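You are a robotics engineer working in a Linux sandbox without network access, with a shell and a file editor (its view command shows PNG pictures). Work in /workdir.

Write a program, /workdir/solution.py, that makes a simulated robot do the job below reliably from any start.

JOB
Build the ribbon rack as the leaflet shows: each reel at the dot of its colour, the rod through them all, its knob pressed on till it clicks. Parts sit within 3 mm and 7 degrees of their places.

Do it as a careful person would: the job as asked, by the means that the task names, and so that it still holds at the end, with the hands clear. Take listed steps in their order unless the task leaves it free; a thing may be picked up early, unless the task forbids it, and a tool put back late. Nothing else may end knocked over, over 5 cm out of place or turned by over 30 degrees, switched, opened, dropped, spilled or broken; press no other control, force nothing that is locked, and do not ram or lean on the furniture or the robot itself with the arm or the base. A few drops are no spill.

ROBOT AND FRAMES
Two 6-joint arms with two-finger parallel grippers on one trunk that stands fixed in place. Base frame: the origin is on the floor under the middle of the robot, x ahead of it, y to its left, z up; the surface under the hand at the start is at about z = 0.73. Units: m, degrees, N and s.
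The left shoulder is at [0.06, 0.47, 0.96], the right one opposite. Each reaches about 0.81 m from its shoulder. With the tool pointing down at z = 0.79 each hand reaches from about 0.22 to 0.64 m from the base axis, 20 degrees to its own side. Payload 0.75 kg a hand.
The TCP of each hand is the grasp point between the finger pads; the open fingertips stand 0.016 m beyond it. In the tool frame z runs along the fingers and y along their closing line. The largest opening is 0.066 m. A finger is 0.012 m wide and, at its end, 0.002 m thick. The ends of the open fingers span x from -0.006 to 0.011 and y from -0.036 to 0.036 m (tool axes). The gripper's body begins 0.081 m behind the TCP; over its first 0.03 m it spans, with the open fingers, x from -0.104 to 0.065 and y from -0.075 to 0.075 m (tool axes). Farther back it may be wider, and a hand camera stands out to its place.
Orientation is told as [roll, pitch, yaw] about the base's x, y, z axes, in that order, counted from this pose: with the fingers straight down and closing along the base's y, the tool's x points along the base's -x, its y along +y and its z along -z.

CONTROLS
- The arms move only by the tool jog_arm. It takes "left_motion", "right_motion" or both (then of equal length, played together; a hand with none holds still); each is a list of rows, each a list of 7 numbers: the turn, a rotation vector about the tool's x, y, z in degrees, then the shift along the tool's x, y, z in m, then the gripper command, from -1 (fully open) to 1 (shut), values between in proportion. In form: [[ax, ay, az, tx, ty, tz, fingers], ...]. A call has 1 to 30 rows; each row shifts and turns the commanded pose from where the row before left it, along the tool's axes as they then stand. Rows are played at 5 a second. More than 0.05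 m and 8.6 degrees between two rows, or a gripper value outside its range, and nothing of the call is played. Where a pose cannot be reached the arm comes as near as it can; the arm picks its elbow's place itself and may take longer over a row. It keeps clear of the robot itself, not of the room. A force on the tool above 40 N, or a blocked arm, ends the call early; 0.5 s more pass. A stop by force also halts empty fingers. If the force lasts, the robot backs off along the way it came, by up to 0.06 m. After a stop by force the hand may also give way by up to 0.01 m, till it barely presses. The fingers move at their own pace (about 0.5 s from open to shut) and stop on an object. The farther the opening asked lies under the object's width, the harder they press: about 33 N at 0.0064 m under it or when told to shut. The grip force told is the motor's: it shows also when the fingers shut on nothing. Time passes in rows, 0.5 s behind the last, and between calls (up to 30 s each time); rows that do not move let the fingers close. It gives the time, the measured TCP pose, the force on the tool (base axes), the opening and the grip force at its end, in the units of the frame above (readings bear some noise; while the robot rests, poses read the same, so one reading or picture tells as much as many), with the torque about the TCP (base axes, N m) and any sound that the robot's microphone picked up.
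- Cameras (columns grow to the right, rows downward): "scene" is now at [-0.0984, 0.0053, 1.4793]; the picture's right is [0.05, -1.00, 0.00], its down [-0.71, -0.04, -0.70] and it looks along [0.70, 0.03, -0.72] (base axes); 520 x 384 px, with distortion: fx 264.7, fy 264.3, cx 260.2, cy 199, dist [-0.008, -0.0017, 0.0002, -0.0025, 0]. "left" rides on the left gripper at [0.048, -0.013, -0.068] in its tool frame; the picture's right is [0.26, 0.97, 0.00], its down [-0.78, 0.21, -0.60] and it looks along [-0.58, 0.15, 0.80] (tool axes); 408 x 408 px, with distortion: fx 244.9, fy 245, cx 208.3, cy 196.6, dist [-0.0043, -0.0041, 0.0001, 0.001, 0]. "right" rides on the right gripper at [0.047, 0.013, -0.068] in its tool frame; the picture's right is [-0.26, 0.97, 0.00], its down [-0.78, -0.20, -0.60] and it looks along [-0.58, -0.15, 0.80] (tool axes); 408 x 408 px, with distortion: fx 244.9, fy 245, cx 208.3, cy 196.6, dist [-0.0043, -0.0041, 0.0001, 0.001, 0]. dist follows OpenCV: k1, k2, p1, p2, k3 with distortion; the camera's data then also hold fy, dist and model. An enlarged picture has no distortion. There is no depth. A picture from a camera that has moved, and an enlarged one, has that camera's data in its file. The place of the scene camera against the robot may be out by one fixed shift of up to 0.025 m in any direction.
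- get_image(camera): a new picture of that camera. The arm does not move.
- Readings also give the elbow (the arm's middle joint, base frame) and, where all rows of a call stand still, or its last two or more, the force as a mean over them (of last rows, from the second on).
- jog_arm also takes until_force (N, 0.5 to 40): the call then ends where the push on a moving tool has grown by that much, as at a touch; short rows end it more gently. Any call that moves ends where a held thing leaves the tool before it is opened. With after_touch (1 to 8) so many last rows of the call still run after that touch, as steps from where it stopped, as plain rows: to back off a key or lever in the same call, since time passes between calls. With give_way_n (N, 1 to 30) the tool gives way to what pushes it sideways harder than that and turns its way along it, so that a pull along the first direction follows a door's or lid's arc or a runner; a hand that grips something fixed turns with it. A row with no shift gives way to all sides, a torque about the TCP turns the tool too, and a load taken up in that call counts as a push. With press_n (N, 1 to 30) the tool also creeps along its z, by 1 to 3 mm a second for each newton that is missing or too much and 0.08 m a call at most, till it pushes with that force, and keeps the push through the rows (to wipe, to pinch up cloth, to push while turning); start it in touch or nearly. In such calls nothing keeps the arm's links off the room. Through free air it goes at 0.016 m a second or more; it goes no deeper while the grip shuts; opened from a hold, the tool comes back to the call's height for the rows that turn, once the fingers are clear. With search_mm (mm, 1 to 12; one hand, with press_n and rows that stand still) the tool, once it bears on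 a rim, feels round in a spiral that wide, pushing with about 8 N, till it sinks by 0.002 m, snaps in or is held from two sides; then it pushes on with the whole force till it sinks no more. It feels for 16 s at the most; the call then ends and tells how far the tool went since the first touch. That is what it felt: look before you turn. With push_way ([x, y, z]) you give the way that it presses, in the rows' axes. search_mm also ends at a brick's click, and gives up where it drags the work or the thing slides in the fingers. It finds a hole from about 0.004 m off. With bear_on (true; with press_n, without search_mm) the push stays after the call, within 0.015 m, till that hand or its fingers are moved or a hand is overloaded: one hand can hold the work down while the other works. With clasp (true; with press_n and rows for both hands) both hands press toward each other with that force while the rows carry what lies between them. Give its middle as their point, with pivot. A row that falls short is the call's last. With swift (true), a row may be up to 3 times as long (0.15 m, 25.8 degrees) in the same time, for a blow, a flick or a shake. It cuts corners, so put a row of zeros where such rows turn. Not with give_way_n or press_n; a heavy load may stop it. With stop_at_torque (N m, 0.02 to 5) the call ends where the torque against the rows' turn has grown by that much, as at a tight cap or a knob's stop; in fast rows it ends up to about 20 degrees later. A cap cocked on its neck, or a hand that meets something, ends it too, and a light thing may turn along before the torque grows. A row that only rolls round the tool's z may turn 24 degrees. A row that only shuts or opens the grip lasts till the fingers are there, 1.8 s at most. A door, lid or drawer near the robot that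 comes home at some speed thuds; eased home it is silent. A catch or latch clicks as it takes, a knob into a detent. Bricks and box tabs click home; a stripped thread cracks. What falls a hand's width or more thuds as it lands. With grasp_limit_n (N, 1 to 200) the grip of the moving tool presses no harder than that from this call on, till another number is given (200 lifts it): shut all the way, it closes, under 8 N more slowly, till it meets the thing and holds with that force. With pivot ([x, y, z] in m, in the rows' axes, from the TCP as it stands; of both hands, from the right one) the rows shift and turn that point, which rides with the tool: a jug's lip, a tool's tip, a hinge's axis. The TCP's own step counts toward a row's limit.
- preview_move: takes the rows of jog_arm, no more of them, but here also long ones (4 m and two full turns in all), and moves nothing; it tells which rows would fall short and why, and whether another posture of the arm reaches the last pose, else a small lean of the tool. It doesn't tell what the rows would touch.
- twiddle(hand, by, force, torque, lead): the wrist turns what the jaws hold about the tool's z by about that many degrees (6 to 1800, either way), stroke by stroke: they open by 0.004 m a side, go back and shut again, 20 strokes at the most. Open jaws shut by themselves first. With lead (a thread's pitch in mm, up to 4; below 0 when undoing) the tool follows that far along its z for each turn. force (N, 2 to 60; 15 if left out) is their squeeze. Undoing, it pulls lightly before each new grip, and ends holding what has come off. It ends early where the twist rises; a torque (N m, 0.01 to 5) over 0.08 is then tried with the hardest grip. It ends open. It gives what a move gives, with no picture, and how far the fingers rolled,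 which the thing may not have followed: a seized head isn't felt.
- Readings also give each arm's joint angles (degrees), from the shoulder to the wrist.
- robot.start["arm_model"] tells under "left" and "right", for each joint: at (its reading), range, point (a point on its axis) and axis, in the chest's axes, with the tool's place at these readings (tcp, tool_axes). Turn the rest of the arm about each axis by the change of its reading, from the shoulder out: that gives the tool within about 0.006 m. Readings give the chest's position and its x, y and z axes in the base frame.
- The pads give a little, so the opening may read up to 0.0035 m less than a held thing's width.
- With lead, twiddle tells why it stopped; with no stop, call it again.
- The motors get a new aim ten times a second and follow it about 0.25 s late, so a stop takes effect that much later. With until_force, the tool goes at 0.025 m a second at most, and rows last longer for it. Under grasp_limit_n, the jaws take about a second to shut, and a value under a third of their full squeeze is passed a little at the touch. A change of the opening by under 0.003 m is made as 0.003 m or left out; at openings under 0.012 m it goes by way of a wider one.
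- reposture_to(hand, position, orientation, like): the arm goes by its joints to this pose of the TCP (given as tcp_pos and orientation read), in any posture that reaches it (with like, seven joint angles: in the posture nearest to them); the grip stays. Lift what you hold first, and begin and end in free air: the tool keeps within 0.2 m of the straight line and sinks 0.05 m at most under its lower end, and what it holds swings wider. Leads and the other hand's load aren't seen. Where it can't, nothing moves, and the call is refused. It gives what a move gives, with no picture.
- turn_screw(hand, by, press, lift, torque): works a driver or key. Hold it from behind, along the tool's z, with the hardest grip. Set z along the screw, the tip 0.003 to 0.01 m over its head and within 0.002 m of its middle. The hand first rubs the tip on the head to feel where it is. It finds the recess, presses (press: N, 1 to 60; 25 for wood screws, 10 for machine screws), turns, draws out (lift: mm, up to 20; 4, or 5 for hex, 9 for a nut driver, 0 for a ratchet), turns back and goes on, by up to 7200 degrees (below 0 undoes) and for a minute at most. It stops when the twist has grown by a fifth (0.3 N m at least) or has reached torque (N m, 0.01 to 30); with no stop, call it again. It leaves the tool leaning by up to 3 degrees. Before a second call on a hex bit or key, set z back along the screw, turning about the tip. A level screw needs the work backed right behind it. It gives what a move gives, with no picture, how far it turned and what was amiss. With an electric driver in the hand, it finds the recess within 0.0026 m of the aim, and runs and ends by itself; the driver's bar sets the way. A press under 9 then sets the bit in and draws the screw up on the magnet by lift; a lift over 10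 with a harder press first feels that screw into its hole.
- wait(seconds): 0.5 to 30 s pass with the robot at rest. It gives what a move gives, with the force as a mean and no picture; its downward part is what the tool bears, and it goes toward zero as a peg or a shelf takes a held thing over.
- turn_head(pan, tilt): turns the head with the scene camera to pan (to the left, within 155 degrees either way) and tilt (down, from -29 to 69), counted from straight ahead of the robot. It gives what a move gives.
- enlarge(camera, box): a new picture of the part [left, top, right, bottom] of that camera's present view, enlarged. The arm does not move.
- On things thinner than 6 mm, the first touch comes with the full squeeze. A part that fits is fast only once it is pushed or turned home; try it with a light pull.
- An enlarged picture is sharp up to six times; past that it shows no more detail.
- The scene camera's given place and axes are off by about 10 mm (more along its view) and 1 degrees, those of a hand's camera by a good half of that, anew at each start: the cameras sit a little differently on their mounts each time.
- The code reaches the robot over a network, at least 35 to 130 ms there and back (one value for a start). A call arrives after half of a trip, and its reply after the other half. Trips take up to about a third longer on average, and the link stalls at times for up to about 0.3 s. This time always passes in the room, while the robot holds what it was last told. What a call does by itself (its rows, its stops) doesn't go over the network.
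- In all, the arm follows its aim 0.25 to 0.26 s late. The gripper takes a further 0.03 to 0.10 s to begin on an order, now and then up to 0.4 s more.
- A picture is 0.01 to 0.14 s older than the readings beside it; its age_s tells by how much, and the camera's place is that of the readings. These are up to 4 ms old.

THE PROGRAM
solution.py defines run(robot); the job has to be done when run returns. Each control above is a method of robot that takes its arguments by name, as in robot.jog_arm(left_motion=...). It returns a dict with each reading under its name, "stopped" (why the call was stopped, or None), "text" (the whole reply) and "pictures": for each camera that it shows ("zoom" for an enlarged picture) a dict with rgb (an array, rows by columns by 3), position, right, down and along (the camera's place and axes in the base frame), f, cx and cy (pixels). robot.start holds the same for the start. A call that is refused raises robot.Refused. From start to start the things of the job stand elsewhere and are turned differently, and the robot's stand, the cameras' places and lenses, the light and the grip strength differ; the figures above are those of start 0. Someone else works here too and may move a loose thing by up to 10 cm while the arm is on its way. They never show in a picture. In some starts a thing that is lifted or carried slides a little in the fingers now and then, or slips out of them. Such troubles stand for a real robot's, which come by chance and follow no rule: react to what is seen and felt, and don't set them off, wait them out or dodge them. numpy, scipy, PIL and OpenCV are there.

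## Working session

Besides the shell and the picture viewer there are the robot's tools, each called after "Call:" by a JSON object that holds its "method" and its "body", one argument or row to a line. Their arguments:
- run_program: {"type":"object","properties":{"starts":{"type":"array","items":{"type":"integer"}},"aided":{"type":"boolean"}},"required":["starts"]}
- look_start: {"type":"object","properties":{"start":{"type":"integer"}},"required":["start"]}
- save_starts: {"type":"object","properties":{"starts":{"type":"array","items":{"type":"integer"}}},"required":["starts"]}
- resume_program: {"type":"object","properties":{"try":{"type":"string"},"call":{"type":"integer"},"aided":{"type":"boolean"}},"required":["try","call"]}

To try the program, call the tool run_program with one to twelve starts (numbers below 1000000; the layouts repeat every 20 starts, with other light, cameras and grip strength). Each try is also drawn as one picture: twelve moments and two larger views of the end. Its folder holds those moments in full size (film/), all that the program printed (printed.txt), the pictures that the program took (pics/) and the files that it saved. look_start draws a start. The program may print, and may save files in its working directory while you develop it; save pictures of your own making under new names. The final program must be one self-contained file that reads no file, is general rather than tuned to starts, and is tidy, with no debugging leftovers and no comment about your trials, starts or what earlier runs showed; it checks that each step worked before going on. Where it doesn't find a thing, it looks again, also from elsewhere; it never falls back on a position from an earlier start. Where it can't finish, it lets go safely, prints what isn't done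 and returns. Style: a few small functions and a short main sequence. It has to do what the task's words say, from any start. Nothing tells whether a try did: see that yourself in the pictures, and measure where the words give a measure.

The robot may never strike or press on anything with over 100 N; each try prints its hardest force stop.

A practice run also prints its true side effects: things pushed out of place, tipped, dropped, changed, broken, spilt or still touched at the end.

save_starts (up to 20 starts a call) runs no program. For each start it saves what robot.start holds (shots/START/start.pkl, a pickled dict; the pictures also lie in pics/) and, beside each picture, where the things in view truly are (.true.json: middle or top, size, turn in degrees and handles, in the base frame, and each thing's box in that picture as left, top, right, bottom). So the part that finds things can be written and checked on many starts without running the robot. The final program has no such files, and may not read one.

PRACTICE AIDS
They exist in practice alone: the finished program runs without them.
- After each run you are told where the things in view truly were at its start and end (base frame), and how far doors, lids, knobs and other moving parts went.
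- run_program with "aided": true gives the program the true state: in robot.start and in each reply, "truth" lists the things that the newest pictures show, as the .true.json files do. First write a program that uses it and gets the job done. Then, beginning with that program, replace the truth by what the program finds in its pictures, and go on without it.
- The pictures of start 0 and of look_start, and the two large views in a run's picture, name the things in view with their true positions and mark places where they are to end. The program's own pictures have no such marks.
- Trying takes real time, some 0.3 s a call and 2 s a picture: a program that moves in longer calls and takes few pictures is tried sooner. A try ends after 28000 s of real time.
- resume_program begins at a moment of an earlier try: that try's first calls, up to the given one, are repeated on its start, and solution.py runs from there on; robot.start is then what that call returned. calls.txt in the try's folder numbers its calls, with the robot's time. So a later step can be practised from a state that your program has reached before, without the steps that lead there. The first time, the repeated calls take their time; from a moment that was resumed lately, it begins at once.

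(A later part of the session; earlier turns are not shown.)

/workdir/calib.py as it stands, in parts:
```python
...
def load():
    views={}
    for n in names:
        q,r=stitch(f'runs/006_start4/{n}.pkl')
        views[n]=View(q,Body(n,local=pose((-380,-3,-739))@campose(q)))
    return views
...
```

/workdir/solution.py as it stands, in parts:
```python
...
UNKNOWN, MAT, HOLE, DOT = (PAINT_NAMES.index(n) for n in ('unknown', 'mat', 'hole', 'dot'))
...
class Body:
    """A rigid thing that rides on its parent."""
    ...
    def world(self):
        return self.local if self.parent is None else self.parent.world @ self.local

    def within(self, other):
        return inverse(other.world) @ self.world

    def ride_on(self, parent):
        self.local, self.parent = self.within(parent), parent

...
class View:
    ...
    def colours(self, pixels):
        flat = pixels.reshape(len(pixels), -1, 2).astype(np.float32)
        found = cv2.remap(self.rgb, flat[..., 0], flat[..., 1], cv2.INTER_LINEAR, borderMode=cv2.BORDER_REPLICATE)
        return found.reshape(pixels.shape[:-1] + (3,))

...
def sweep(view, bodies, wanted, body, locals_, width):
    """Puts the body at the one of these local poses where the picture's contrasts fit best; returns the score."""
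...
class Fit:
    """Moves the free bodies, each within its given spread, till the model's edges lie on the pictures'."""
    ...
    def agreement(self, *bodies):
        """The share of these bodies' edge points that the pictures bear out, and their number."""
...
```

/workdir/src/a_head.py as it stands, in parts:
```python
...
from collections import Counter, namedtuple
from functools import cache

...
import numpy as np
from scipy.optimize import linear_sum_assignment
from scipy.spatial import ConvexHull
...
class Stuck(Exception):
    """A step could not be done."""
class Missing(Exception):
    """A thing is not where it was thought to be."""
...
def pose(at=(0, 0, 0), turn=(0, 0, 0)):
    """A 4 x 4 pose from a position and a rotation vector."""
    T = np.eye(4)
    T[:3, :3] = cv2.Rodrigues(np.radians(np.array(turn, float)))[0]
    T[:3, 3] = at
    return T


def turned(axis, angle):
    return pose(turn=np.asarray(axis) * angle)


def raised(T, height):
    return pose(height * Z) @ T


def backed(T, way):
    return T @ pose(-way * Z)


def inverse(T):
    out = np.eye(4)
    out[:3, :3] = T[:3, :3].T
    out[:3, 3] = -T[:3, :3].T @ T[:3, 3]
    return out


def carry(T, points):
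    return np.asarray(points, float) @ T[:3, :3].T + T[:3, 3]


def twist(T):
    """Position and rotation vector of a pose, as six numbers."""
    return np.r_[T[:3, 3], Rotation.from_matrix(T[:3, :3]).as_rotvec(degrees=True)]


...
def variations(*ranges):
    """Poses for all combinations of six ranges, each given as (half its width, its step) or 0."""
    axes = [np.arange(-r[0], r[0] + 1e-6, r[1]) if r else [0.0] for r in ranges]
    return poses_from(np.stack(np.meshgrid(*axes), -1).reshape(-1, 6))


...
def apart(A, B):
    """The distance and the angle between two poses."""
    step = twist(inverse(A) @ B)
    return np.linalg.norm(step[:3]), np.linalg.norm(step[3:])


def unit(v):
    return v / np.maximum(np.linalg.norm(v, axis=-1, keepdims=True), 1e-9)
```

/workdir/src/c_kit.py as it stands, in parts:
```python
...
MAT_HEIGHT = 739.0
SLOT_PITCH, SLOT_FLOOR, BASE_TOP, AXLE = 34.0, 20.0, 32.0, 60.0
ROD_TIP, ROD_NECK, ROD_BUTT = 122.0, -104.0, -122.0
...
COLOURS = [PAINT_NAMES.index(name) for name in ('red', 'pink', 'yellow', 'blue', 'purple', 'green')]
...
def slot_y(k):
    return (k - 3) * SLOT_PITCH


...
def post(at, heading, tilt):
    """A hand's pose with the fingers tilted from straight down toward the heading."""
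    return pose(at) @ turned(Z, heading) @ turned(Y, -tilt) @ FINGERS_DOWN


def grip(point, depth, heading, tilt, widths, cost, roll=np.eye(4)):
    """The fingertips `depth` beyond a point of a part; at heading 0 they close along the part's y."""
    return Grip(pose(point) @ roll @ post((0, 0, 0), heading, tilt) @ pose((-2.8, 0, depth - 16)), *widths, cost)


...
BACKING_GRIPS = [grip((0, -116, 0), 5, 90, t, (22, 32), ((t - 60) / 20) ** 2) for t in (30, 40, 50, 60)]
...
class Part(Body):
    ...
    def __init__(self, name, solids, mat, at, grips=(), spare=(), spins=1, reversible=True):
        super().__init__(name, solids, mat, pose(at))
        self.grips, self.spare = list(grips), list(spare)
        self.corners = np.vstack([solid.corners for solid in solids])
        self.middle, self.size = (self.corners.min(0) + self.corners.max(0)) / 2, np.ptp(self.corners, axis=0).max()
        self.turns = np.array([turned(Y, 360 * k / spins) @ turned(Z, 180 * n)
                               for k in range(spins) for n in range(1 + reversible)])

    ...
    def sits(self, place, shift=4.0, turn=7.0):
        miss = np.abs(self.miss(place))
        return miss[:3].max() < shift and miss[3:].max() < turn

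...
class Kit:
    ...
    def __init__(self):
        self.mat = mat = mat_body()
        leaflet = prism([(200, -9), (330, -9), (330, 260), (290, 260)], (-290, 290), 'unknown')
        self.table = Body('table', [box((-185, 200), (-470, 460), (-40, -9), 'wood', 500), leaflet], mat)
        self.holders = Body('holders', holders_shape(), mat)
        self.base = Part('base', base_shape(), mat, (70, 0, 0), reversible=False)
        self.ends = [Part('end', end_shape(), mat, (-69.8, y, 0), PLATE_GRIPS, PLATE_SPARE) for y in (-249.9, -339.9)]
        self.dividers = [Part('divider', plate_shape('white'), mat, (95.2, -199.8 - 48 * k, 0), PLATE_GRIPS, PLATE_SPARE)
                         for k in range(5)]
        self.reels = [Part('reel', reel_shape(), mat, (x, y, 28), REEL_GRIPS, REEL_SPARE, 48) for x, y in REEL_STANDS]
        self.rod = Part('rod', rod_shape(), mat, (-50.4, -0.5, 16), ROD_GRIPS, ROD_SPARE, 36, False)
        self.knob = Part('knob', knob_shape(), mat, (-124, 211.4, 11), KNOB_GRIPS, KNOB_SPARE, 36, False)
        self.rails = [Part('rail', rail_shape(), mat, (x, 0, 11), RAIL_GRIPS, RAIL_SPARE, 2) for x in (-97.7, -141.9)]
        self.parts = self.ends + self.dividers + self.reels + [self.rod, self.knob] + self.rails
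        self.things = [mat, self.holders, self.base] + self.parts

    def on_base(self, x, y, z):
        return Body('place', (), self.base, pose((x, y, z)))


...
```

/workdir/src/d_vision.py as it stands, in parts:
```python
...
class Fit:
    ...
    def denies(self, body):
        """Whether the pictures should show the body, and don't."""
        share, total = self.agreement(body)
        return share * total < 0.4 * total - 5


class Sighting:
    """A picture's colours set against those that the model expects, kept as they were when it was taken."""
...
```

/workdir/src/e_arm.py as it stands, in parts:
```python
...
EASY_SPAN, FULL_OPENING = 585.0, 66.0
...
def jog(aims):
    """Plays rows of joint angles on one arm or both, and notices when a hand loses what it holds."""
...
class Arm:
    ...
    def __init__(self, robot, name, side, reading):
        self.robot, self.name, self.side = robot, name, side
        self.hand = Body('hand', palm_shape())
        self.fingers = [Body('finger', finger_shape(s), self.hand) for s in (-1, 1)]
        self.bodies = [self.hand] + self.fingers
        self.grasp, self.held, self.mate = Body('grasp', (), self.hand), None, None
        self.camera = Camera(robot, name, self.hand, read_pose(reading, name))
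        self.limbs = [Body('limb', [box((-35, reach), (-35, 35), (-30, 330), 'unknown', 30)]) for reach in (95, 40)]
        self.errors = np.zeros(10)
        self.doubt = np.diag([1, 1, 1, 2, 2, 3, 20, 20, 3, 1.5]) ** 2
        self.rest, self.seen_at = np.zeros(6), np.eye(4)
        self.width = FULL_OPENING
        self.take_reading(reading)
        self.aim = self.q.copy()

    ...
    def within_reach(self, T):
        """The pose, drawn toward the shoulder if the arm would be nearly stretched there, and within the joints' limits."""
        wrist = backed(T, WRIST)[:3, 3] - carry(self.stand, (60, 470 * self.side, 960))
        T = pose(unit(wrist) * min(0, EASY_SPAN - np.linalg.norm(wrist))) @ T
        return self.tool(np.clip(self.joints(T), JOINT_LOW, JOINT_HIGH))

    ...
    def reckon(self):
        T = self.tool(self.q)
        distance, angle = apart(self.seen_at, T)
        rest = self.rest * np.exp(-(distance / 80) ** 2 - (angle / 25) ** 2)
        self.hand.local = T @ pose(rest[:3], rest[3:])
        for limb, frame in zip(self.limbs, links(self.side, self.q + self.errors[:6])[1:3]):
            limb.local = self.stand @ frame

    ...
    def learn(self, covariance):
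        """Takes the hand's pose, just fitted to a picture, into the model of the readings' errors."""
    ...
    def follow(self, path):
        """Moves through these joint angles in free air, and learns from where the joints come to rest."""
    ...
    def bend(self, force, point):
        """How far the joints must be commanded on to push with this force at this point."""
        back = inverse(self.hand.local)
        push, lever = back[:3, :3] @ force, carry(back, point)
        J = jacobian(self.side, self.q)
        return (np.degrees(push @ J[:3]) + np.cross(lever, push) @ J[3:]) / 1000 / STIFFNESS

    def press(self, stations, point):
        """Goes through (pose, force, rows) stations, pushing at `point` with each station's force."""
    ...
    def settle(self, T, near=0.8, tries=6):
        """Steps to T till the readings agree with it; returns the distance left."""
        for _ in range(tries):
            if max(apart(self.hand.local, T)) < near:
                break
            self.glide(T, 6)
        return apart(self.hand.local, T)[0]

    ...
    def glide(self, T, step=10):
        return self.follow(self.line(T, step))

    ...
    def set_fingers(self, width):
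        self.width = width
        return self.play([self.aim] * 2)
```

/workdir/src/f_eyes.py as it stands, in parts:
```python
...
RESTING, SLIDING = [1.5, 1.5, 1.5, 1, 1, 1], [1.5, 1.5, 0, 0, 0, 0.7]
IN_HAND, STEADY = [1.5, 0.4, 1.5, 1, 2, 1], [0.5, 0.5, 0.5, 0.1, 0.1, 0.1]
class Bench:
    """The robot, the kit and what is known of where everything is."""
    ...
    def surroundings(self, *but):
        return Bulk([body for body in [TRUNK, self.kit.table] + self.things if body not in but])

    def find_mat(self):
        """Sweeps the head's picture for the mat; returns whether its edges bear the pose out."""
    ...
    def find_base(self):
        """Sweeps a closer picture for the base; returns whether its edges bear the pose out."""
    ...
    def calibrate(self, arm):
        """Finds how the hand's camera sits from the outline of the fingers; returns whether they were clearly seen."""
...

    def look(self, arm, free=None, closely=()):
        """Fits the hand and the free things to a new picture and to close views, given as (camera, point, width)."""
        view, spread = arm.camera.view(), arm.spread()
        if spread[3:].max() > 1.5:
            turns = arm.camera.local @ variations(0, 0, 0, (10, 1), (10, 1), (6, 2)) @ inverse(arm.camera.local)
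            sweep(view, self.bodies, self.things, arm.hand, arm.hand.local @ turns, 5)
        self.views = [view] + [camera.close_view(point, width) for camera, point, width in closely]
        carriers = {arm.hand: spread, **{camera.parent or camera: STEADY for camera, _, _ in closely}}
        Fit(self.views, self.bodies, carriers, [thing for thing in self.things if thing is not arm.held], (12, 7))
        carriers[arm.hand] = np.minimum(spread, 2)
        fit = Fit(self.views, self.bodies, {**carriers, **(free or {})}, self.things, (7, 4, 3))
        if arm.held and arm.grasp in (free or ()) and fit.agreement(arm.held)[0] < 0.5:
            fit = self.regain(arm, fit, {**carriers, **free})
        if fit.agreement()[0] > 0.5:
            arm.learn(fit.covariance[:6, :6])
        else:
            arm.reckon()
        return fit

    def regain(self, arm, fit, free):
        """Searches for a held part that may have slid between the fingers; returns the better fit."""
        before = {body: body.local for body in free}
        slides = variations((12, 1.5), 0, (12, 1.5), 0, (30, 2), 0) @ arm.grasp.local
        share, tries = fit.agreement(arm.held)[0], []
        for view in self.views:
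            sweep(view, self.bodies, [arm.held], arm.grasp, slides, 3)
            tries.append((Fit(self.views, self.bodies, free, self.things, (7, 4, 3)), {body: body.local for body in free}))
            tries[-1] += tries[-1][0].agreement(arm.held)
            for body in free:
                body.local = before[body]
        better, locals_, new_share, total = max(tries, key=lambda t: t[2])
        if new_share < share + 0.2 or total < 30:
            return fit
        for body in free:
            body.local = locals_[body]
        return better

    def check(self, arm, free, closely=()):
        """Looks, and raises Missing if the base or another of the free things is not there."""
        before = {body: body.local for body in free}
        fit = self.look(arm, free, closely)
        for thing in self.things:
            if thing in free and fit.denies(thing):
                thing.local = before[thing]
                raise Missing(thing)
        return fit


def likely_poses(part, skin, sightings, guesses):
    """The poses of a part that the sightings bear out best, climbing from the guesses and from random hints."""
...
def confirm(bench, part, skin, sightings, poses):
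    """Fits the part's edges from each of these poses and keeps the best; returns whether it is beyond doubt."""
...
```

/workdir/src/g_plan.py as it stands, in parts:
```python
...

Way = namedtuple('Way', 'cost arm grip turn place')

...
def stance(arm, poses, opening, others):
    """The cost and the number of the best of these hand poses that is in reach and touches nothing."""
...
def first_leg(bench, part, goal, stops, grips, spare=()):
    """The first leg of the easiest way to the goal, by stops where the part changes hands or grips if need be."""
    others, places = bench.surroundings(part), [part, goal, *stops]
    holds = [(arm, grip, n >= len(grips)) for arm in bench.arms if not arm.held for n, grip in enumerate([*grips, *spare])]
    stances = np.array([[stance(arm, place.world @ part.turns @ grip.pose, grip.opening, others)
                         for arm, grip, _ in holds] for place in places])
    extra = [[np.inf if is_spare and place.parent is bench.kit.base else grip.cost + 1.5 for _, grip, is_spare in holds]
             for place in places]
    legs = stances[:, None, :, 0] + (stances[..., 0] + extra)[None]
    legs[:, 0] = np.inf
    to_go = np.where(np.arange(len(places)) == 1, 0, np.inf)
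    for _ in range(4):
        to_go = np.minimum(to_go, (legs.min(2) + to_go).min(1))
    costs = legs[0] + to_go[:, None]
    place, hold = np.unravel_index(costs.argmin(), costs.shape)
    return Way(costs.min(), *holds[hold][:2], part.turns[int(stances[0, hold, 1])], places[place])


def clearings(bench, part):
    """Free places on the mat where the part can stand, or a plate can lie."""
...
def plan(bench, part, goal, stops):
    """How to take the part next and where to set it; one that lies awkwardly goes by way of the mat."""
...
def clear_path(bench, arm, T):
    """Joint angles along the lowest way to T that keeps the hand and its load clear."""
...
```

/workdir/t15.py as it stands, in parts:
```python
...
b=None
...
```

```bash
cd /workdir && python3 - <<'EOF'
f='/workdir/src/f_eyes.py'
s=open(f).read()
a=s.index("        fit = Fit(self.views, self.bodies, {**carriers, **(free or {})}"); b=s.index("    def check(self")
s=s[:a]+'''        fit = Fit(self.views, self.bodies, {**carriers, **free}, self.things, (7, 4, 3))
        for body in free:
            fit = self.regain(fit, {**carriers, **free}, body, arm.held if body is arm.grasp else body)
        if fit.agreement()[0] > 0.5:
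            arm.learn(fit.covariance[:6, :6])
        else:
            arm.reckon()
        return fit

    def regain(self, fit, free, body, thing):
        """Sweeps for a thing that fits badly and may have slid, where it rests or in the fingers; returns the best fit."""
        share, total = fit.agreement(thing)
        if share > 0.45 or total < 20:
            return fit
        if body is thing:
            at = pose(carry(body.local, body.middle))
            slides = at @ variations((15, 1.5), (15, 1.5), 0, 0, 0, (12, 1.5)) @ inverse(at) @ body.local
        else:
            slides = variations((12, 1.5), 0, (12, 1.5), 0, (30, 2), 0) @ body.local
        before = [b.local for b in free]
        tries = [(max(share + 0.2, 0.5), fit, before)]
        for view in self.views:
            sweep(view, self.bodies, [thing], body, slides, 3)
            fit = Fit(self.views, self.bodies, free, self.things, (7, 4, 3))
            share, found = fit.agreement(thing)
            tries.append((share * min(1, 1.5 * found / total), fit, [b.local for b in free]))
            restore(free, before)
        _, fit, best = max(tries, key=lambda t: t[0])
        restore(free, best)
        return fit

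'''+s[b:]
s=s.replace("def look(self, arm, free=None, closely=()):","def look(self, arm, free={}, closely=()):")
s=s.replace('''        before = {body: body.local for body in free}
        fit = self.look(arm, free, closely)
        for thing in self.things:
            if thing in free and fit.denies(thing):
                thing.local = before[thing]
                raise Missing(thing)
        return fit
''','''        before = [body.local for body in free]
        fit = self.look(arm, free, closely)
        for thing in self.things:
            if thing in free and fit.denies(thing):
                restore(free, before)
                raise Missing(thing)
        return fit


def restore(bodies, locals_):
    for body, local in zip(bodies, locals_):
        body.local = local
''')
open(f,'w').write(s)
f='/workdir/src/c_kit.py'
s=open(f).read()
s=s.replace("self.grips, self.spare = list(grips), list(spare)\n","self.grips, self.spare, self.secured = grips, spare, True\n")
s=s.replace("KNOB_SPARE, 36, False)\n","KNOB_SPARE, 36, False)\n        self.knob.secured = False\n")
open(f,'w').write(s)
f='/workdir/src/a_head.py'
s=open(f).read()
s=s.replace("from functools import cache","from contextlib import contextmanager, suppress\nfrom functools import cache")
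open(f,'w').write(s)
f='/workdir/src/e_arm.py'
s=open(f).read()
s=s.replace("self.grasp, self.held, self.mate = Body('grasp', (), self.hand), None, None","self.grasp, self.held, self.way, self.mate = Body('grasp', (), self.hand), None, None, None")
open(f,'w').write(s+"\n\n")
EOF
cat > src/h_moves.py <<'EOF'
# ---------------------------------------------------------------- moving the hands

def travel(bench, arm, T):
    """Moves the hand to T, or as near as it reaches."""
    T = arm.within_reach(T)
    for _ in range(3):
        if max(apart(arm.hand.local, T)) > 14:
            arm.follow(clear_path(bench, arm, T))
    if max(apart(arm.hand.local, T)) > 25:
        raise Stuck(f'the {arm.name} hand is held up')


def travel_both(bench, targets):
    """Moves each hand to its target; the one that withdraws farther to its own side goes first."""
    for arm in sorted(targets, key=lambda arm: (arm.hand.local - targets[arm])[1, 3] * arm.side):
        travel(bench, arm, targets[arm])


def beside(bench, arm, y):
    """A post for the idle hand on its own side, with its camera on the place y along the base."""
    return bench.kit.base.world @ post((-10, y + arm.side * 215, 135), -arm.side * 90, 20)


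def lift(arm, height):
    arm.glide(raised(arm.hand.local, 16), 4)
    arm.glide(arm.within_reach(raised(arm.hand.local, height - 16)), 10)


def rise(bench):
    """Takes both hands straight up till they are above everything on the mat."""
    for arm in bench.arms:
        arm.width = 0 if arm.held else max(arm.width, 20)
        if arm.hand.local[2, 3] < MAT_HEIGHT + 110:
            lift(arm, MAT_HEIGHT + 130 - arm.hand.local[2, 3])
        arm.width = 0 if arm.held else FULL_OPENING


def step_aside(bench, x=-40, y=300):
    travel_both(bench, {arm: bench.kit.mat.world @ post((x, arm.side * y, 170), -arm.side * 40, 20) for arm in bench.arms})


def take(bench, part, way):
    """Closes the hand on the part, while the other hand, if empty, goes to watch the place it is meant for."""
    arm, idle, base = way.arm, way.arm.mate, bench.kit.base
    free = {part: RESTING, base: SLIDING}

    def grasp():
        return part.world @ way.turn @ way.grip.pose

    arm.width = min(way.grip.opening + 20, FULL_OPENING)
    targets = {arm: raised(backed(grasp(), 35), 30)}
    if not idle.held:
        ys = [(inverse(base.world) @ T)[1, 3] for T in (targets[arm], way.place.world)]
        idle.width, targets[idle] = FULL_OPENING, beside(bench, idle, max(ys, key=lambda y: y * idle.side))
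    travel_both(bench, targets)
    if not idle.held:
        bench.check(idle, {base: SLIDING})
    bench.check(arm, free)
    arm.width = way.grip.opening
    arm.glide(backed(grasp(), 28), 10)
    bench.check(arm, free)
    arm.settle(backed(grasp(), 26), 1.5)
    arm.glide(grasp(), 6)
    arm.settle(grasp(), 1.2, 3)
    arm.set_fingers(0)
    arm.way = way
    if abs(arm.opening - way.grip.across) > 4:
        let_go(arm)
        raise Missing(part)
    bench.look(arm, free)
    arm.held, arm.grasp.local = part, np.eye(4)
    part.ride_on(arm.grasp)


def let_go(arm):
    arm.held = None
    arm.set_fingers(arm.way.grip.opening)
    arm.glide(backed(arm.hand.local, 32), 6)


@contextmanager
def holding(bench, thing, way):
    """Holds a thing that stays on what it rests on."""
    support = thing.parent
    take(bench, thing, way)
    try:
        yield
    finally:
        thing.ride_on(support)
        let_go(way.arm)


# ---------------------------------------------------------------- fitting the parts

class Delivery:
    """A held part on its way to a place, which it enters from a vantage along that vantage's longest axis."""

    def __init__(self, bench, arm, place):
        self.bench, self.arm, self.place, self.part, self.base = bench, arm, place, arm.held, bench.kit.base
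        self.lower, self.vantage = LOWERING[self.part.name if place.parent is self.base else 'mat']
        self.axis = np.abs(self.vantage) == np.abs(self.vantage).max()
        poses = place.world @ self.part.turns @ arm.hand.within(self.part)
        cost, k = stance(arm, poses, arm.way.grip.opening, bench.surroundings(self.part))
        if cost == np.inf:
            k = np.argmin([sum(apart(T, arm.way.landing())) for T in poses])
        self.part.local = self.part.local @ inverse(self.part.turns[k])

    def hand(self, at=(0, 0, 0), offset=np.eye(4)):
        """The hand's pose that holds the part this far from its place."""
        return self.place.parent.world @ pose(at) @ self.place.local @ offset @ self.arm.hand.within(self.part)

    def miss(self):
        """How far the part is from its place, along the axes of the base or the mat."""
        return (self.part.within(self.place.parent) - self.place.local)[:3, 3]

    def look(self, point=(0, 0, 20), overhead=False):
        cameras = [self.arm.mate.camera] + [self.bench.head] * overhead
        closely = [(camera, carry(self.part.world, point), 140) for camera in cameras]
        return self.bench.check(self.arm, {self.arm.grasp: IN_HAND, self.base: SLIDING}, closely)

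    def seated(self):
        self.look()
        return self.part.sits(self.place, 2.2, 6)

    def force(self, *along_base):
        return self.base.world[:3, :3] @ along_base

    def back_off(self):
        self.arm.glide(self.hand(self.axis * self.vantage), 5)

    def attempt(self):
        """Tries once to bring the part into its place; draws it back if that fails."""
        travel(self.bench, self.arm, self.hand(self.vantage))
        done = False
        try:
            self.look(overhead=True)
            done = self.lower(self)
        finally:
            if not done:
                self.back_off()
        return done


def lower_on_mat(job):
    job.arm.glide(job.hand((0, 0, 14)), 8)
    job.look()
    job.arm.settle(job.hand((0, 0, 7)), 1.0, 3)
    job.arm.glide(job.hand((0, 0, -1.5)), 3)
    job.look()
    return job.miss()[2] < 1.5 and job.part.sits(job.place, 8, 4)


def lower_plate(job):
    """Dips one lower corner into the slot, draws it to the slot's corner and stands the plate up."""
    arm, s = job.arm, job.arm.side

    def at(x, y, z, lean, tip):
        corner = turned(X, -s * lean) @ turned(Y, -tip) @ pose((22, -3 * s, 0))
        return job.hand((x - 22.3, s * (3.3 - y), BASE_TOP - SLOT_FLOOR + z), corner)

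    arm.glide(at(3, 1.5, 10, 7, 7), 8)
    job.look()
    arm.settle(at(3, 1.5, 2.5, 7, 7))
    stations = [((3, 1.5, -1, 7, 7), (0, 0, -2.2), 3), ((2, -0.5, -2.5, 7, 7), (0, 2.2, -2.2), 4),
                ((0, 0, -5, 3, 6), (-3, 1.5, -3), 4), ((0, 0, -6, 0, 0), (-3, 1.5, -4.5), 5),
                ((0.3, 0.3, -12, 0, 0), (0, 0, -6), 5), ((0.3, 0.3, -12, 0, 0), (0, 0, -3), 2)]
    arm.press([(at(*p), job.force(f[0], s * f[1], f[2]), n) for p, f, n in stations], job.part.world[:3, 3])
    return job.seated()


def lower_reel(job):
    arm = job.arm
    arm.glide(job.hand((0, 0, 50)), 8)
    job.look((0, 0, 0))
    arm.settle(job.hand((0, 0, 45)), 0.7)
    arm.glide(job.hand((0, 0, 34)), 4)
    if job.miss()[2] < 38:
        arm.glide(job.hand((0, 0, 12)), 5)
        job.look((0, 0, 0))
        arm.glide(job.hand((0, 0, -0.5)), 3)
    return job.seated()


def lower_rail(job):
    """Lowers the rail onto its pins, and rubs it round on their tips if they miss the holes."""
    arm, far = job.arm, (0, -102 * job.arm.side, 0)
    arm.glide(job.hand((0, 0, 22)), 8)
    job.look(far)
    arm.settle(job.hand((0, 0, 15)), 0.7)
    job.look(far)
    arm.settle(job.hand((0, 0, 14)), 0.7, 3)
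    arm.glide(job.hand((0, 0, 5)), 3)
    if job.miss()[2] > 7.5:
        circle = [(3 * np.cos(a), 3 * np.sin(a), 7) for a in np.arange(7) * np.pi / 3] + [(0, 0, 5)]
        arm.press([(job.hand(at), job.force(0, 0, -1), 2) for at in circle], job.part.world[:3, 3])
    if job.miss()[2] < 8.5:
        arm.glide(job.hand((0, 0, -1)), 3)
    return job.seated()


def thread_rod(job):
    """Leads the tip through one plate after the other, and tries again a little aside where it meets one."""
    bench, arm, watcher = job.bench, job.arm, job.arm.mate
    for k in range(7):
        touch, middle = slot_y(k) - 3 - ROD_TIP - job.place.local[1, 3], (0, 90 - 25 * k, 0)
        if k in (0, 2):
            travel(bench, watcher, beside(bench, watcher, -30) if k else job.base.world @ post((15, -10, 170), -90, 5))
            bench.look(watcher)
        for x, z in ((0, 0), (0, 0), (0, 2), (0, -2), (2, 0), (-2, 0)):
            if k == 0 or job.miss()[1] > touch - 8:
                arm.glide(job.hand((x, touch - 10, z + 1.5)), 5)
                job.look(middle, True)
                arm.settle(job.hand((x, touch - 4, z + 1.5)), 1.0, 3)
                job.look(middle, True)
            arm.glide(job.hand((x, touch + 9, z + 1.5)), 3)
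            job.look(middle, True)
            if job.miss()[1] > touch + 5:
                break
        else:
            return False
    arm.glide(job.hand((0, 1, 1)), 3)
    job.look()
    return job.miss()[1] > -3


def press_on_knob(job):
    """Slips the knob over the rod's tip, with the other hand behind the rod's head, and presses till it clicks."""
    bench, arm, knob, rod = job.bench, job.arm, job.part, job.bench.kit.rod
    backing = first_leg(bench, rod, Body('place', (), job.base, rod.within(job.base)), (), BACKING_GRIPS)
    if backing.cost == np.inf:
        raise Stuck("no hand can back the rod's head")
    with holding(bench, rod, backing):
        arm.glide(job.hand((0, 24, 0)), 8)
        job.look((0, -10, 0), True)
        arm.settle(job.hand((0, 18, 1)), 0.7)
        arm.glide(job.hand((0, 1, 1)), 2)
        job.look((0, -10, 0), True)
        rests = {a: a.aim for a in bench.arms}
        for push in (14, 20, 25, 30, 35, 39) if knob.within(rod)[1, 3] < ROD_TIP + 2 else ():
            aims = {a: rests[a] + a.bend(job.force(0, -a.side * push, 0), knob.world[:3, 3]) for a in bench.arms}
            replies = [jog({a: np.linspace(a.aim, ends[a], 7)[1:] for a in bench.arms}) for ends in (aims, rests)]
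            knob.secured = any(sound in str(reply.get('heard')) for reply in replies for sound in ('snap', 'click'))
            if knob.secured:
                break
    return knob.secured


LOWERING = {'end': (lower_plate, (0, 0, 70)), 'divider': (lower_plate, (0, 0, 70)), 'reel': (lower_reel, (0, 0, 68)),
            'rail': (lower_rail, (0, 0, 55)), 'rod': (thread_rod, (0, -262, 15)), 'knob': (press_on_knob, (0, 40, 20)),
            'mat': (lower_on_mat, (0, 0, 45))}


def put(bench, arm, place):
    """Carries the held part to the place, lets go of it once it sits there and sees that it stays."""
    job = Delivery(bench, arm, place)
    if np.abs(job.miss()[~job.axis]).max() < 4:
        job.back_off()
    else:
        lift(arm, 45)
    if not any(job.attempt() for _ in range(4)):
        raise Stuck(f'the {job.part.name} would not go into its place')
    job.part.ride_on(place.parent)
    let_go(arm)
    bench.check(arm, {job.part: RESTING, job.base: SLIDING}, [(arm.mate.camera, job.part.world[:3, 3], 140)])


def set_aside(bench, arm):
    """Puts the held part down on the free place of the mat that the hand reaches best."""
    part, others = arm.held, bench.surroundings(arm.held)
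    places = clearings(bench, part)
    costs = [stance(arm, place.world @ part.turns @ arm.hand.within(part), arm.way.grip.opening, others)[0]
             + apart(place.world, part.world)[0] / 200 for place in places]
    if min(costs, default=np.inf) == np.inf:
        raise Stuck(f'there is no place to put the {part.name} down')
    place = places[np.argmin(costs)]
    travel(bench, arm.mate, beside(bench, arm.mate, arm.mate.side * max(0, arm.mate.side * place.local[1, 3])))
    put(bench, arm, place)


def draw_base(bench):
    """Draws the base by one of its wedges to where both hands reach all of it well."""
    base = bench.kit.base
    for leeway in (1.3, 1, 1, 1):
        x, y, _, _, _, yaw = twist(base.local)
        if (np.abs([x - 56, y, yaw]) < leeway * np.array([14, 25, 6])).all():
            return
        goal = Body('place', (), bench.kit.mat, pose((54, np.clip(y, -12, 12), 0)))
        dx, dy, _, _, _, turn = twist(goal.within(base))
        drag = 6 * unit(np.array([dx, dy, np.radians(turn) * 75])) * (1, 1, 75)
        grips = [grip((-19, y, 36.5), 0, 0, t, (22, 32), abs(drag[2] + 19 * drag[1] + y * drag[0]) / 60)
                 for y in slot_y(np.arange(6) + 0.5) for t in (20, 30, 40, 48)]
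        way = first_leg(bench, base, goal, (), grips)
        if way.cost == np.inf:
            return
        with holding(bench, base, way):
            force = base.world[:3, :3] @ np.r_[drag[:2], 0]
            start, end = way.arm.hand.local, goal.world @ way.arm.hand.within(base)
            way.arm.press([(start, force, 3), (end, force, 18), (end, 0 * force, 3)], start[:3, 3])
        x, y, _, _, _, yaw = twist(base.local)
        base.local = pose((x, y, 0), yaw * Z)
        if not bench.find_base():
            raise Missing(base)


# ---------------------------------------------------------------- finding what has gone astray

def locate_base(bench):
    for x, y in ((-40, 300), (-100, 380), (30, 400)):
        step_aside(bench, x, y)
        if bench.find_base():
            return
    raise Stuck('the base was not found')


def locate_part(bench, part):
    """Looks for a part with all three cameras, from one side after the other, till they agree on its pose."""
    part.ride_on(bench.kit.mat)
    skin, sightings, poses = part.skin(), [], part.world[None]
    point = np.r_[carry(part.world, part.middle)[:2], MAT_HEIGHT + 20]
    for swing in (0, 30, -30, 0):
        headings = {arm: np.degrees(np.arctan2(point[1] - 470 * arm.side, point[0] - 60)) + swing for arm in bench.arms}
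        travel_both(bench, {arm: pose(point, heading * Z) @ post((-170, 0, 140), 0, 10) for arm, heading in headings.items()})
        bench.look(bench.right)
        for width in (1000, part.size + 90):
            bench.look(bench.left, {}, [(camera, point, width) for camera in (bench.head, bench.left.camera, bench.right.camera)])
            sightings += [Sighting(view, bench.bodies) for view in bench.views[1:]]
            poses = likely_poses(part, skin, sightings, poses)
            point = carry(poses[0], part.middle)
        if confirm(bench, part, skin, sightings, poses):
            return
    raise Stuck(f'the {part.name} was not found')


def recover(bench):
    """Finds all that is lost, and frees the hands."""
    if bench.lost:
        rise(bench)
    if bench.kit.base in bench.lost:
        bench.lost.remove(bench.kit.base)
        locate_base(bench)
    for part in list(bench.lost):
        locate_part(bench, part)
        bench.lost.remove(part)
    for arm in bench.arms:
        if arm.held:
            set_aside(bench, arm)


EOF
cat > src/z_main.py <<'EOF'
# ---------------------------------------------------------------- the job

Step = namedtuple('Step', 'part goal stops')


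def survey(bench):
    """Finds the mat and the base, and learns how the cameras sit and how the arms' readings err."""
    if not bench.find_mat():
        travel_both(bench, {arm: post((330, arm.side * 480, 1020), 0, 10) for arm in bench.arms})
        if not bench.find_mat():
            raise Stuck('the mat was not found')
    bench.find_base()
    for arm in bench.arms:
        calibrated = bench.calibrate(arm)
        for (x, y, z), heading, tilt in (((-20, 200, 170), 0, 10), ((40, 330, 160), -90, 20), ((-40, 300, 170), -40, 20)):
            travel(bench, arm, bench.kit.mat.world @ post((x, arm.side * y, z), arm.side * heading, tilt))
            calibrated = calibrated or bench.calibrate(arm)
            bench.look(arm)
    locate_base(bench)


def name_colours(bench, spots, middle):
    """Paints each of six spots, which are lists of solids, in the colour that the pictures show there."""
    costs, seen = np.zeros((6, 6)), np.zeros(6)
    for x, y, heading in ((-110, 0, 0), (-70, 50, -30), (-70, -50, 30), (-140, 30, 0), (-30, 90, -60)):
        travel(bench, bench.left, post(middle + (x, y, 150), heading, 10))
        bench.look(bench.left, {bench.kit.base: SLIDING}, [(bench.head, middle, 300)])
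        for sighting in (Sighting(view, bench.bodies) for view in bench.views):
            for k, spot in enumerate(spots):
                shows = binary_erosion(np.isin(sighting.solid, [id(solid) for solid in spot]))
                costs[k] += np.minimum(sighting.unlike[shows][:, COLOURS], 0.7).sum(0)
                seen[k] += shows.sum()
        if seen.min() > 8:
            break
    if np.sort(seen)[1] <= 8:
        raise Stuck('the colours could not be seen')
    for spot, k in zip(spots, linear_sum_assignment(costs / np.maximum(seen, 8)[:, None])[1]):
        for solid in spot:
            solid.paint = COLOURS[k]


def match_reels(bench):
    """Returns the reels in the order of the dots that have their colours."""
    kit = bench.kit
    ribbons = [[solid for solid in reel.solids if solid.paint == DOT] for reel in kit.reels]
    dots = [[solid] for solid in kit.base.solids if solid.paint == DOT]
    name_colours(bench, ribbons, np.mean([reel.world[:3, 3] for reel in kit.reels], 0))
    name_colours(bench, dots, carry(kit.base.world, (-34, 0, BASE_TOP)))
    by_colour = {ribbon[0].paint: reel for ribbon, reel in zip(ribbons, kit.reels)}
    return [by_colour[dot[0].paint] for dot in dots]


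def leaflet(kit, reels):
    """The leaflet's steps, in two stages: what stands in the base, and what holds it together."""
    slots = [kit.on_base(0, slot_y(k), SLOT_FLOOR) for k in (6, 0, 5, 4, 3, 2, 1)]
    bays = [kit.on_base(0, slot_y(k + 0.5), AXLE) for k in range(6)]
    standing = [Step(plate, slot, slots) for plate, slot in zip(kit.ends + kit.dividers, slots)]
    standing += [Step(reel, bay, bays) for reel, bay in zip(reels, bays)]
    places = (0, -1, AXLE - 1), (0, 116, AXLE - 1), (50, 0, 48), (-50, 0, 48)
    return standing, [Step(part, kit.on_base(*at), []) for part, at in zip([kit.rod, kit.knob] + kit.rails, places)]


def open_steps(steps):
    return [step for step in steps if not (step.part.secured and step.part.sits(step.goal))]


def advance(bench, step):
    """Brings a part one leg nearer to its goal."""
    others = [part for part in bench.kit.parts if part is not step.part]
    stops = [stop for stop in step.stops if not any(part.sits(stop, 8, 180) for part in others)]
    way = plan(bench, step.part, step.goal, stops)
    take(bench, step.part, way)
    put(bench, way.arm, way.place)


def inspect(bench, parts):
    """Looks over the rack from both sides and from above; raises Missing for a part that is not in it."""
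    base, before = bench.kit.base, [part.local for part in parts]
    rise(bench)
    travel_both(bench, {arm: base.world @ post((-110, arm.side * 190, 150), -arm.side * 60, 15) for arm in bench.arms})
    bench.check(bench.right, {base: SLIDING})
    closely = [(camera, carry(base.world, (0, 0, AXLE)), 300) for camera in (bench.head, bench.right.camera)]
    bench.check(bench.left, {base: SLIDING, **dict.fromkeys(parts, RESTING)}, closely)
    restore(parts, before)


def work(bench, steps):
    """Works at the first open step till none is left, and makes good what goes wrong on the way."""
    effort, trouble = Counter(), None
    while max(effort.values(), default=0) < 24:
        part = next((step.part for step in open_steps(steps)), None)
        effort[part] += 1
        try:
            recover(bench)
            if not open_steps(steps):
                return inspect(bench, [step.part for step in steps])
            draw_base(bench)
            advance(bench, open_steps(steps)[0])
        except Missing as missing:
            bench.lost.append(missing.thing)
            trouble = f'the {missing} keeps going astray'
        except Stuck as stuck:
            effort[part] += 5
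            trouble = stuck
    raise Stuck(trouble)


def withdraw(bench):
    """Puts down whatever is still held and takes the hands clear."""
    for arm in bench.arms:
        with suppress(Stuck, Missing):
            if arm.held:
                set_aside(bench, arm)
    with suppress(Stuck, Missing):
        rise(bench)
        step_aside(bench)


def run(robot):
    bench, stages = Bench(robot), []
    try:
        survey(bench)
        stages = leaflet(bench.kit, match_reels(bench))
        for steps in stages:
            work(bench, steps)
    except Stuck as trouble:
        left = Counter(step.part.name for steps in stages for step in open_steps(steps))
        print(f'Stopped: {trouble}. Not in place:', ', '.join(f'{n} x {name}' for name, n in left.items()) or 'not known')
    withdraw(bench)
EOF
python3 - <<'EOF'
def sub(f,a,b):
    s=open(f).read(); assert a in s,(f,a); open(f,'w').write(s.replace(a,b,1))
sub('/workdir/src/a_head.py',"from scipy.optimize","from scipy.ndimage import binary_erosion\nfrom scipy.optimize")
sub('/workdir/src/h_moves.py',"""        cost, k = stance(arm, poses, arm.way.grip.opening, bench.surroundings(self.part))
        if cost == np.inf:
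            k = np.argmin([sum(apart(T, arm.way.landing())) for T in poses])
""","""        cost, k = stance(arm, poses, arm.way.grip.opening, bench.surroundings(self.part))
        if cost == np.inf:
            k = np.argmin([sum(apart(T, arm.way.landing)) for T in poses])
""")
sub('/workdir/src/g_plan.py',"'cost arm grip turn place'","'cost arm grip turn place landing'")
sub('/workdir/src/g_plan.py',"""    return Way(costs.min(), *holds[hold][:2], part.turns[int(stances[0, hold, 1])], places[place])
""","""    (arm, grip, _), (taking, setting) = holds[hold], part.turns[stances[[0, place], hold, 1].astype(int)]
    return Way(costs.min(), arm, grip, taking, places[place], places[place].world @ setting @ grip.pose)
""")
EOF
./build.sh && wc -l solution.py; ls shots | head -30; python3 -c "
import json;j=json.load(open('/workdir/shots/0/pics/'+sorted(__import__('os').listdir('/workdir/shots/0/pics'))[0]));print(j)" | head -c 600; ls shots/0 shots/0/pics; cat t15.py | head -40
```

```text
1659 solution.py
0
1
10
11
12
13
14
15
16
17
18
19
2
3
4
5
6
7
8
9
{'position': [0.2673, 0.1508, 1.1279], 'right': [-0.2537, 0.9671, 0.0189], 'down': [0.7845, 0.1943, 0.5888], 'along': [0.5658, 0.164, -0.8081], 'f': 244.9, 'cx': 208.3, 'cy': 196.6, 'fy': 245.0, 'dist': [-0.0043, -0.0041, 0.0001, 0.001, 0], 'model': 'radial', 'age_s': 0.023}
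shots/0:
pics
start.pkl

shots/0/pics:
000_left.json
000_left.png
000_left.true.json
000_right.json
000_right.png
000_right.true.json
000_scene.json
000_scene.png
000_scene.true.json
from dev import *
def rs(r,tipr=1.1,tl=6):
    return [lathe([(ROD_NECK, r), (ROD_TIP - tl, r), (ROD_TIP, tipr)], 'steel', sides=16),
            lathe([(ROD_BUTT, 8.5), (ROD_BUTT + 3, 11), (ROD_NECK - 2, 11), (ROD_NECK, 9)], 'brown', sides=24)]
b=None
for n in (9,12,14,16):
  for r in (3,3.25,3.5,3.75,4):
    b,arm,free,s=replay('021',n,'post',b); rod=b.kit.rod; rod.shape(rs(r))
    fr={arm.hand:[1]*6,**free}
    for v in b.views[1:]: fr[v.camera.parent or v.camera]=[.5,.5,.5,.1,.1,.1]
    f=Fit(b.views,b.bodies,fr,b.kit.things,(7,4,3))
    out=[]
    for m in f.marks:
        mine=(m.owner==m.bodies.index(rod))&(m.weight>0.3)&(m.point[:,1]>-100)
        sg=np.where(m.sides[0]==PAINT_NAMES.index('steel'),1,-1)
        if mine.sum()>5: out.append('%s n%d %.2fmm'%(m.view.camera.name,mine.sum(),np.median((m.misses()*sg*m.in_camera()[:,2]/m.view.f)[mine])))
    print(n,r,'%.2f'%f.agreement(rod)[0],out,twist(rod.within(b.kit.base))[:3],carry(rod.within(b.kit.base),(0,122,0)))
```

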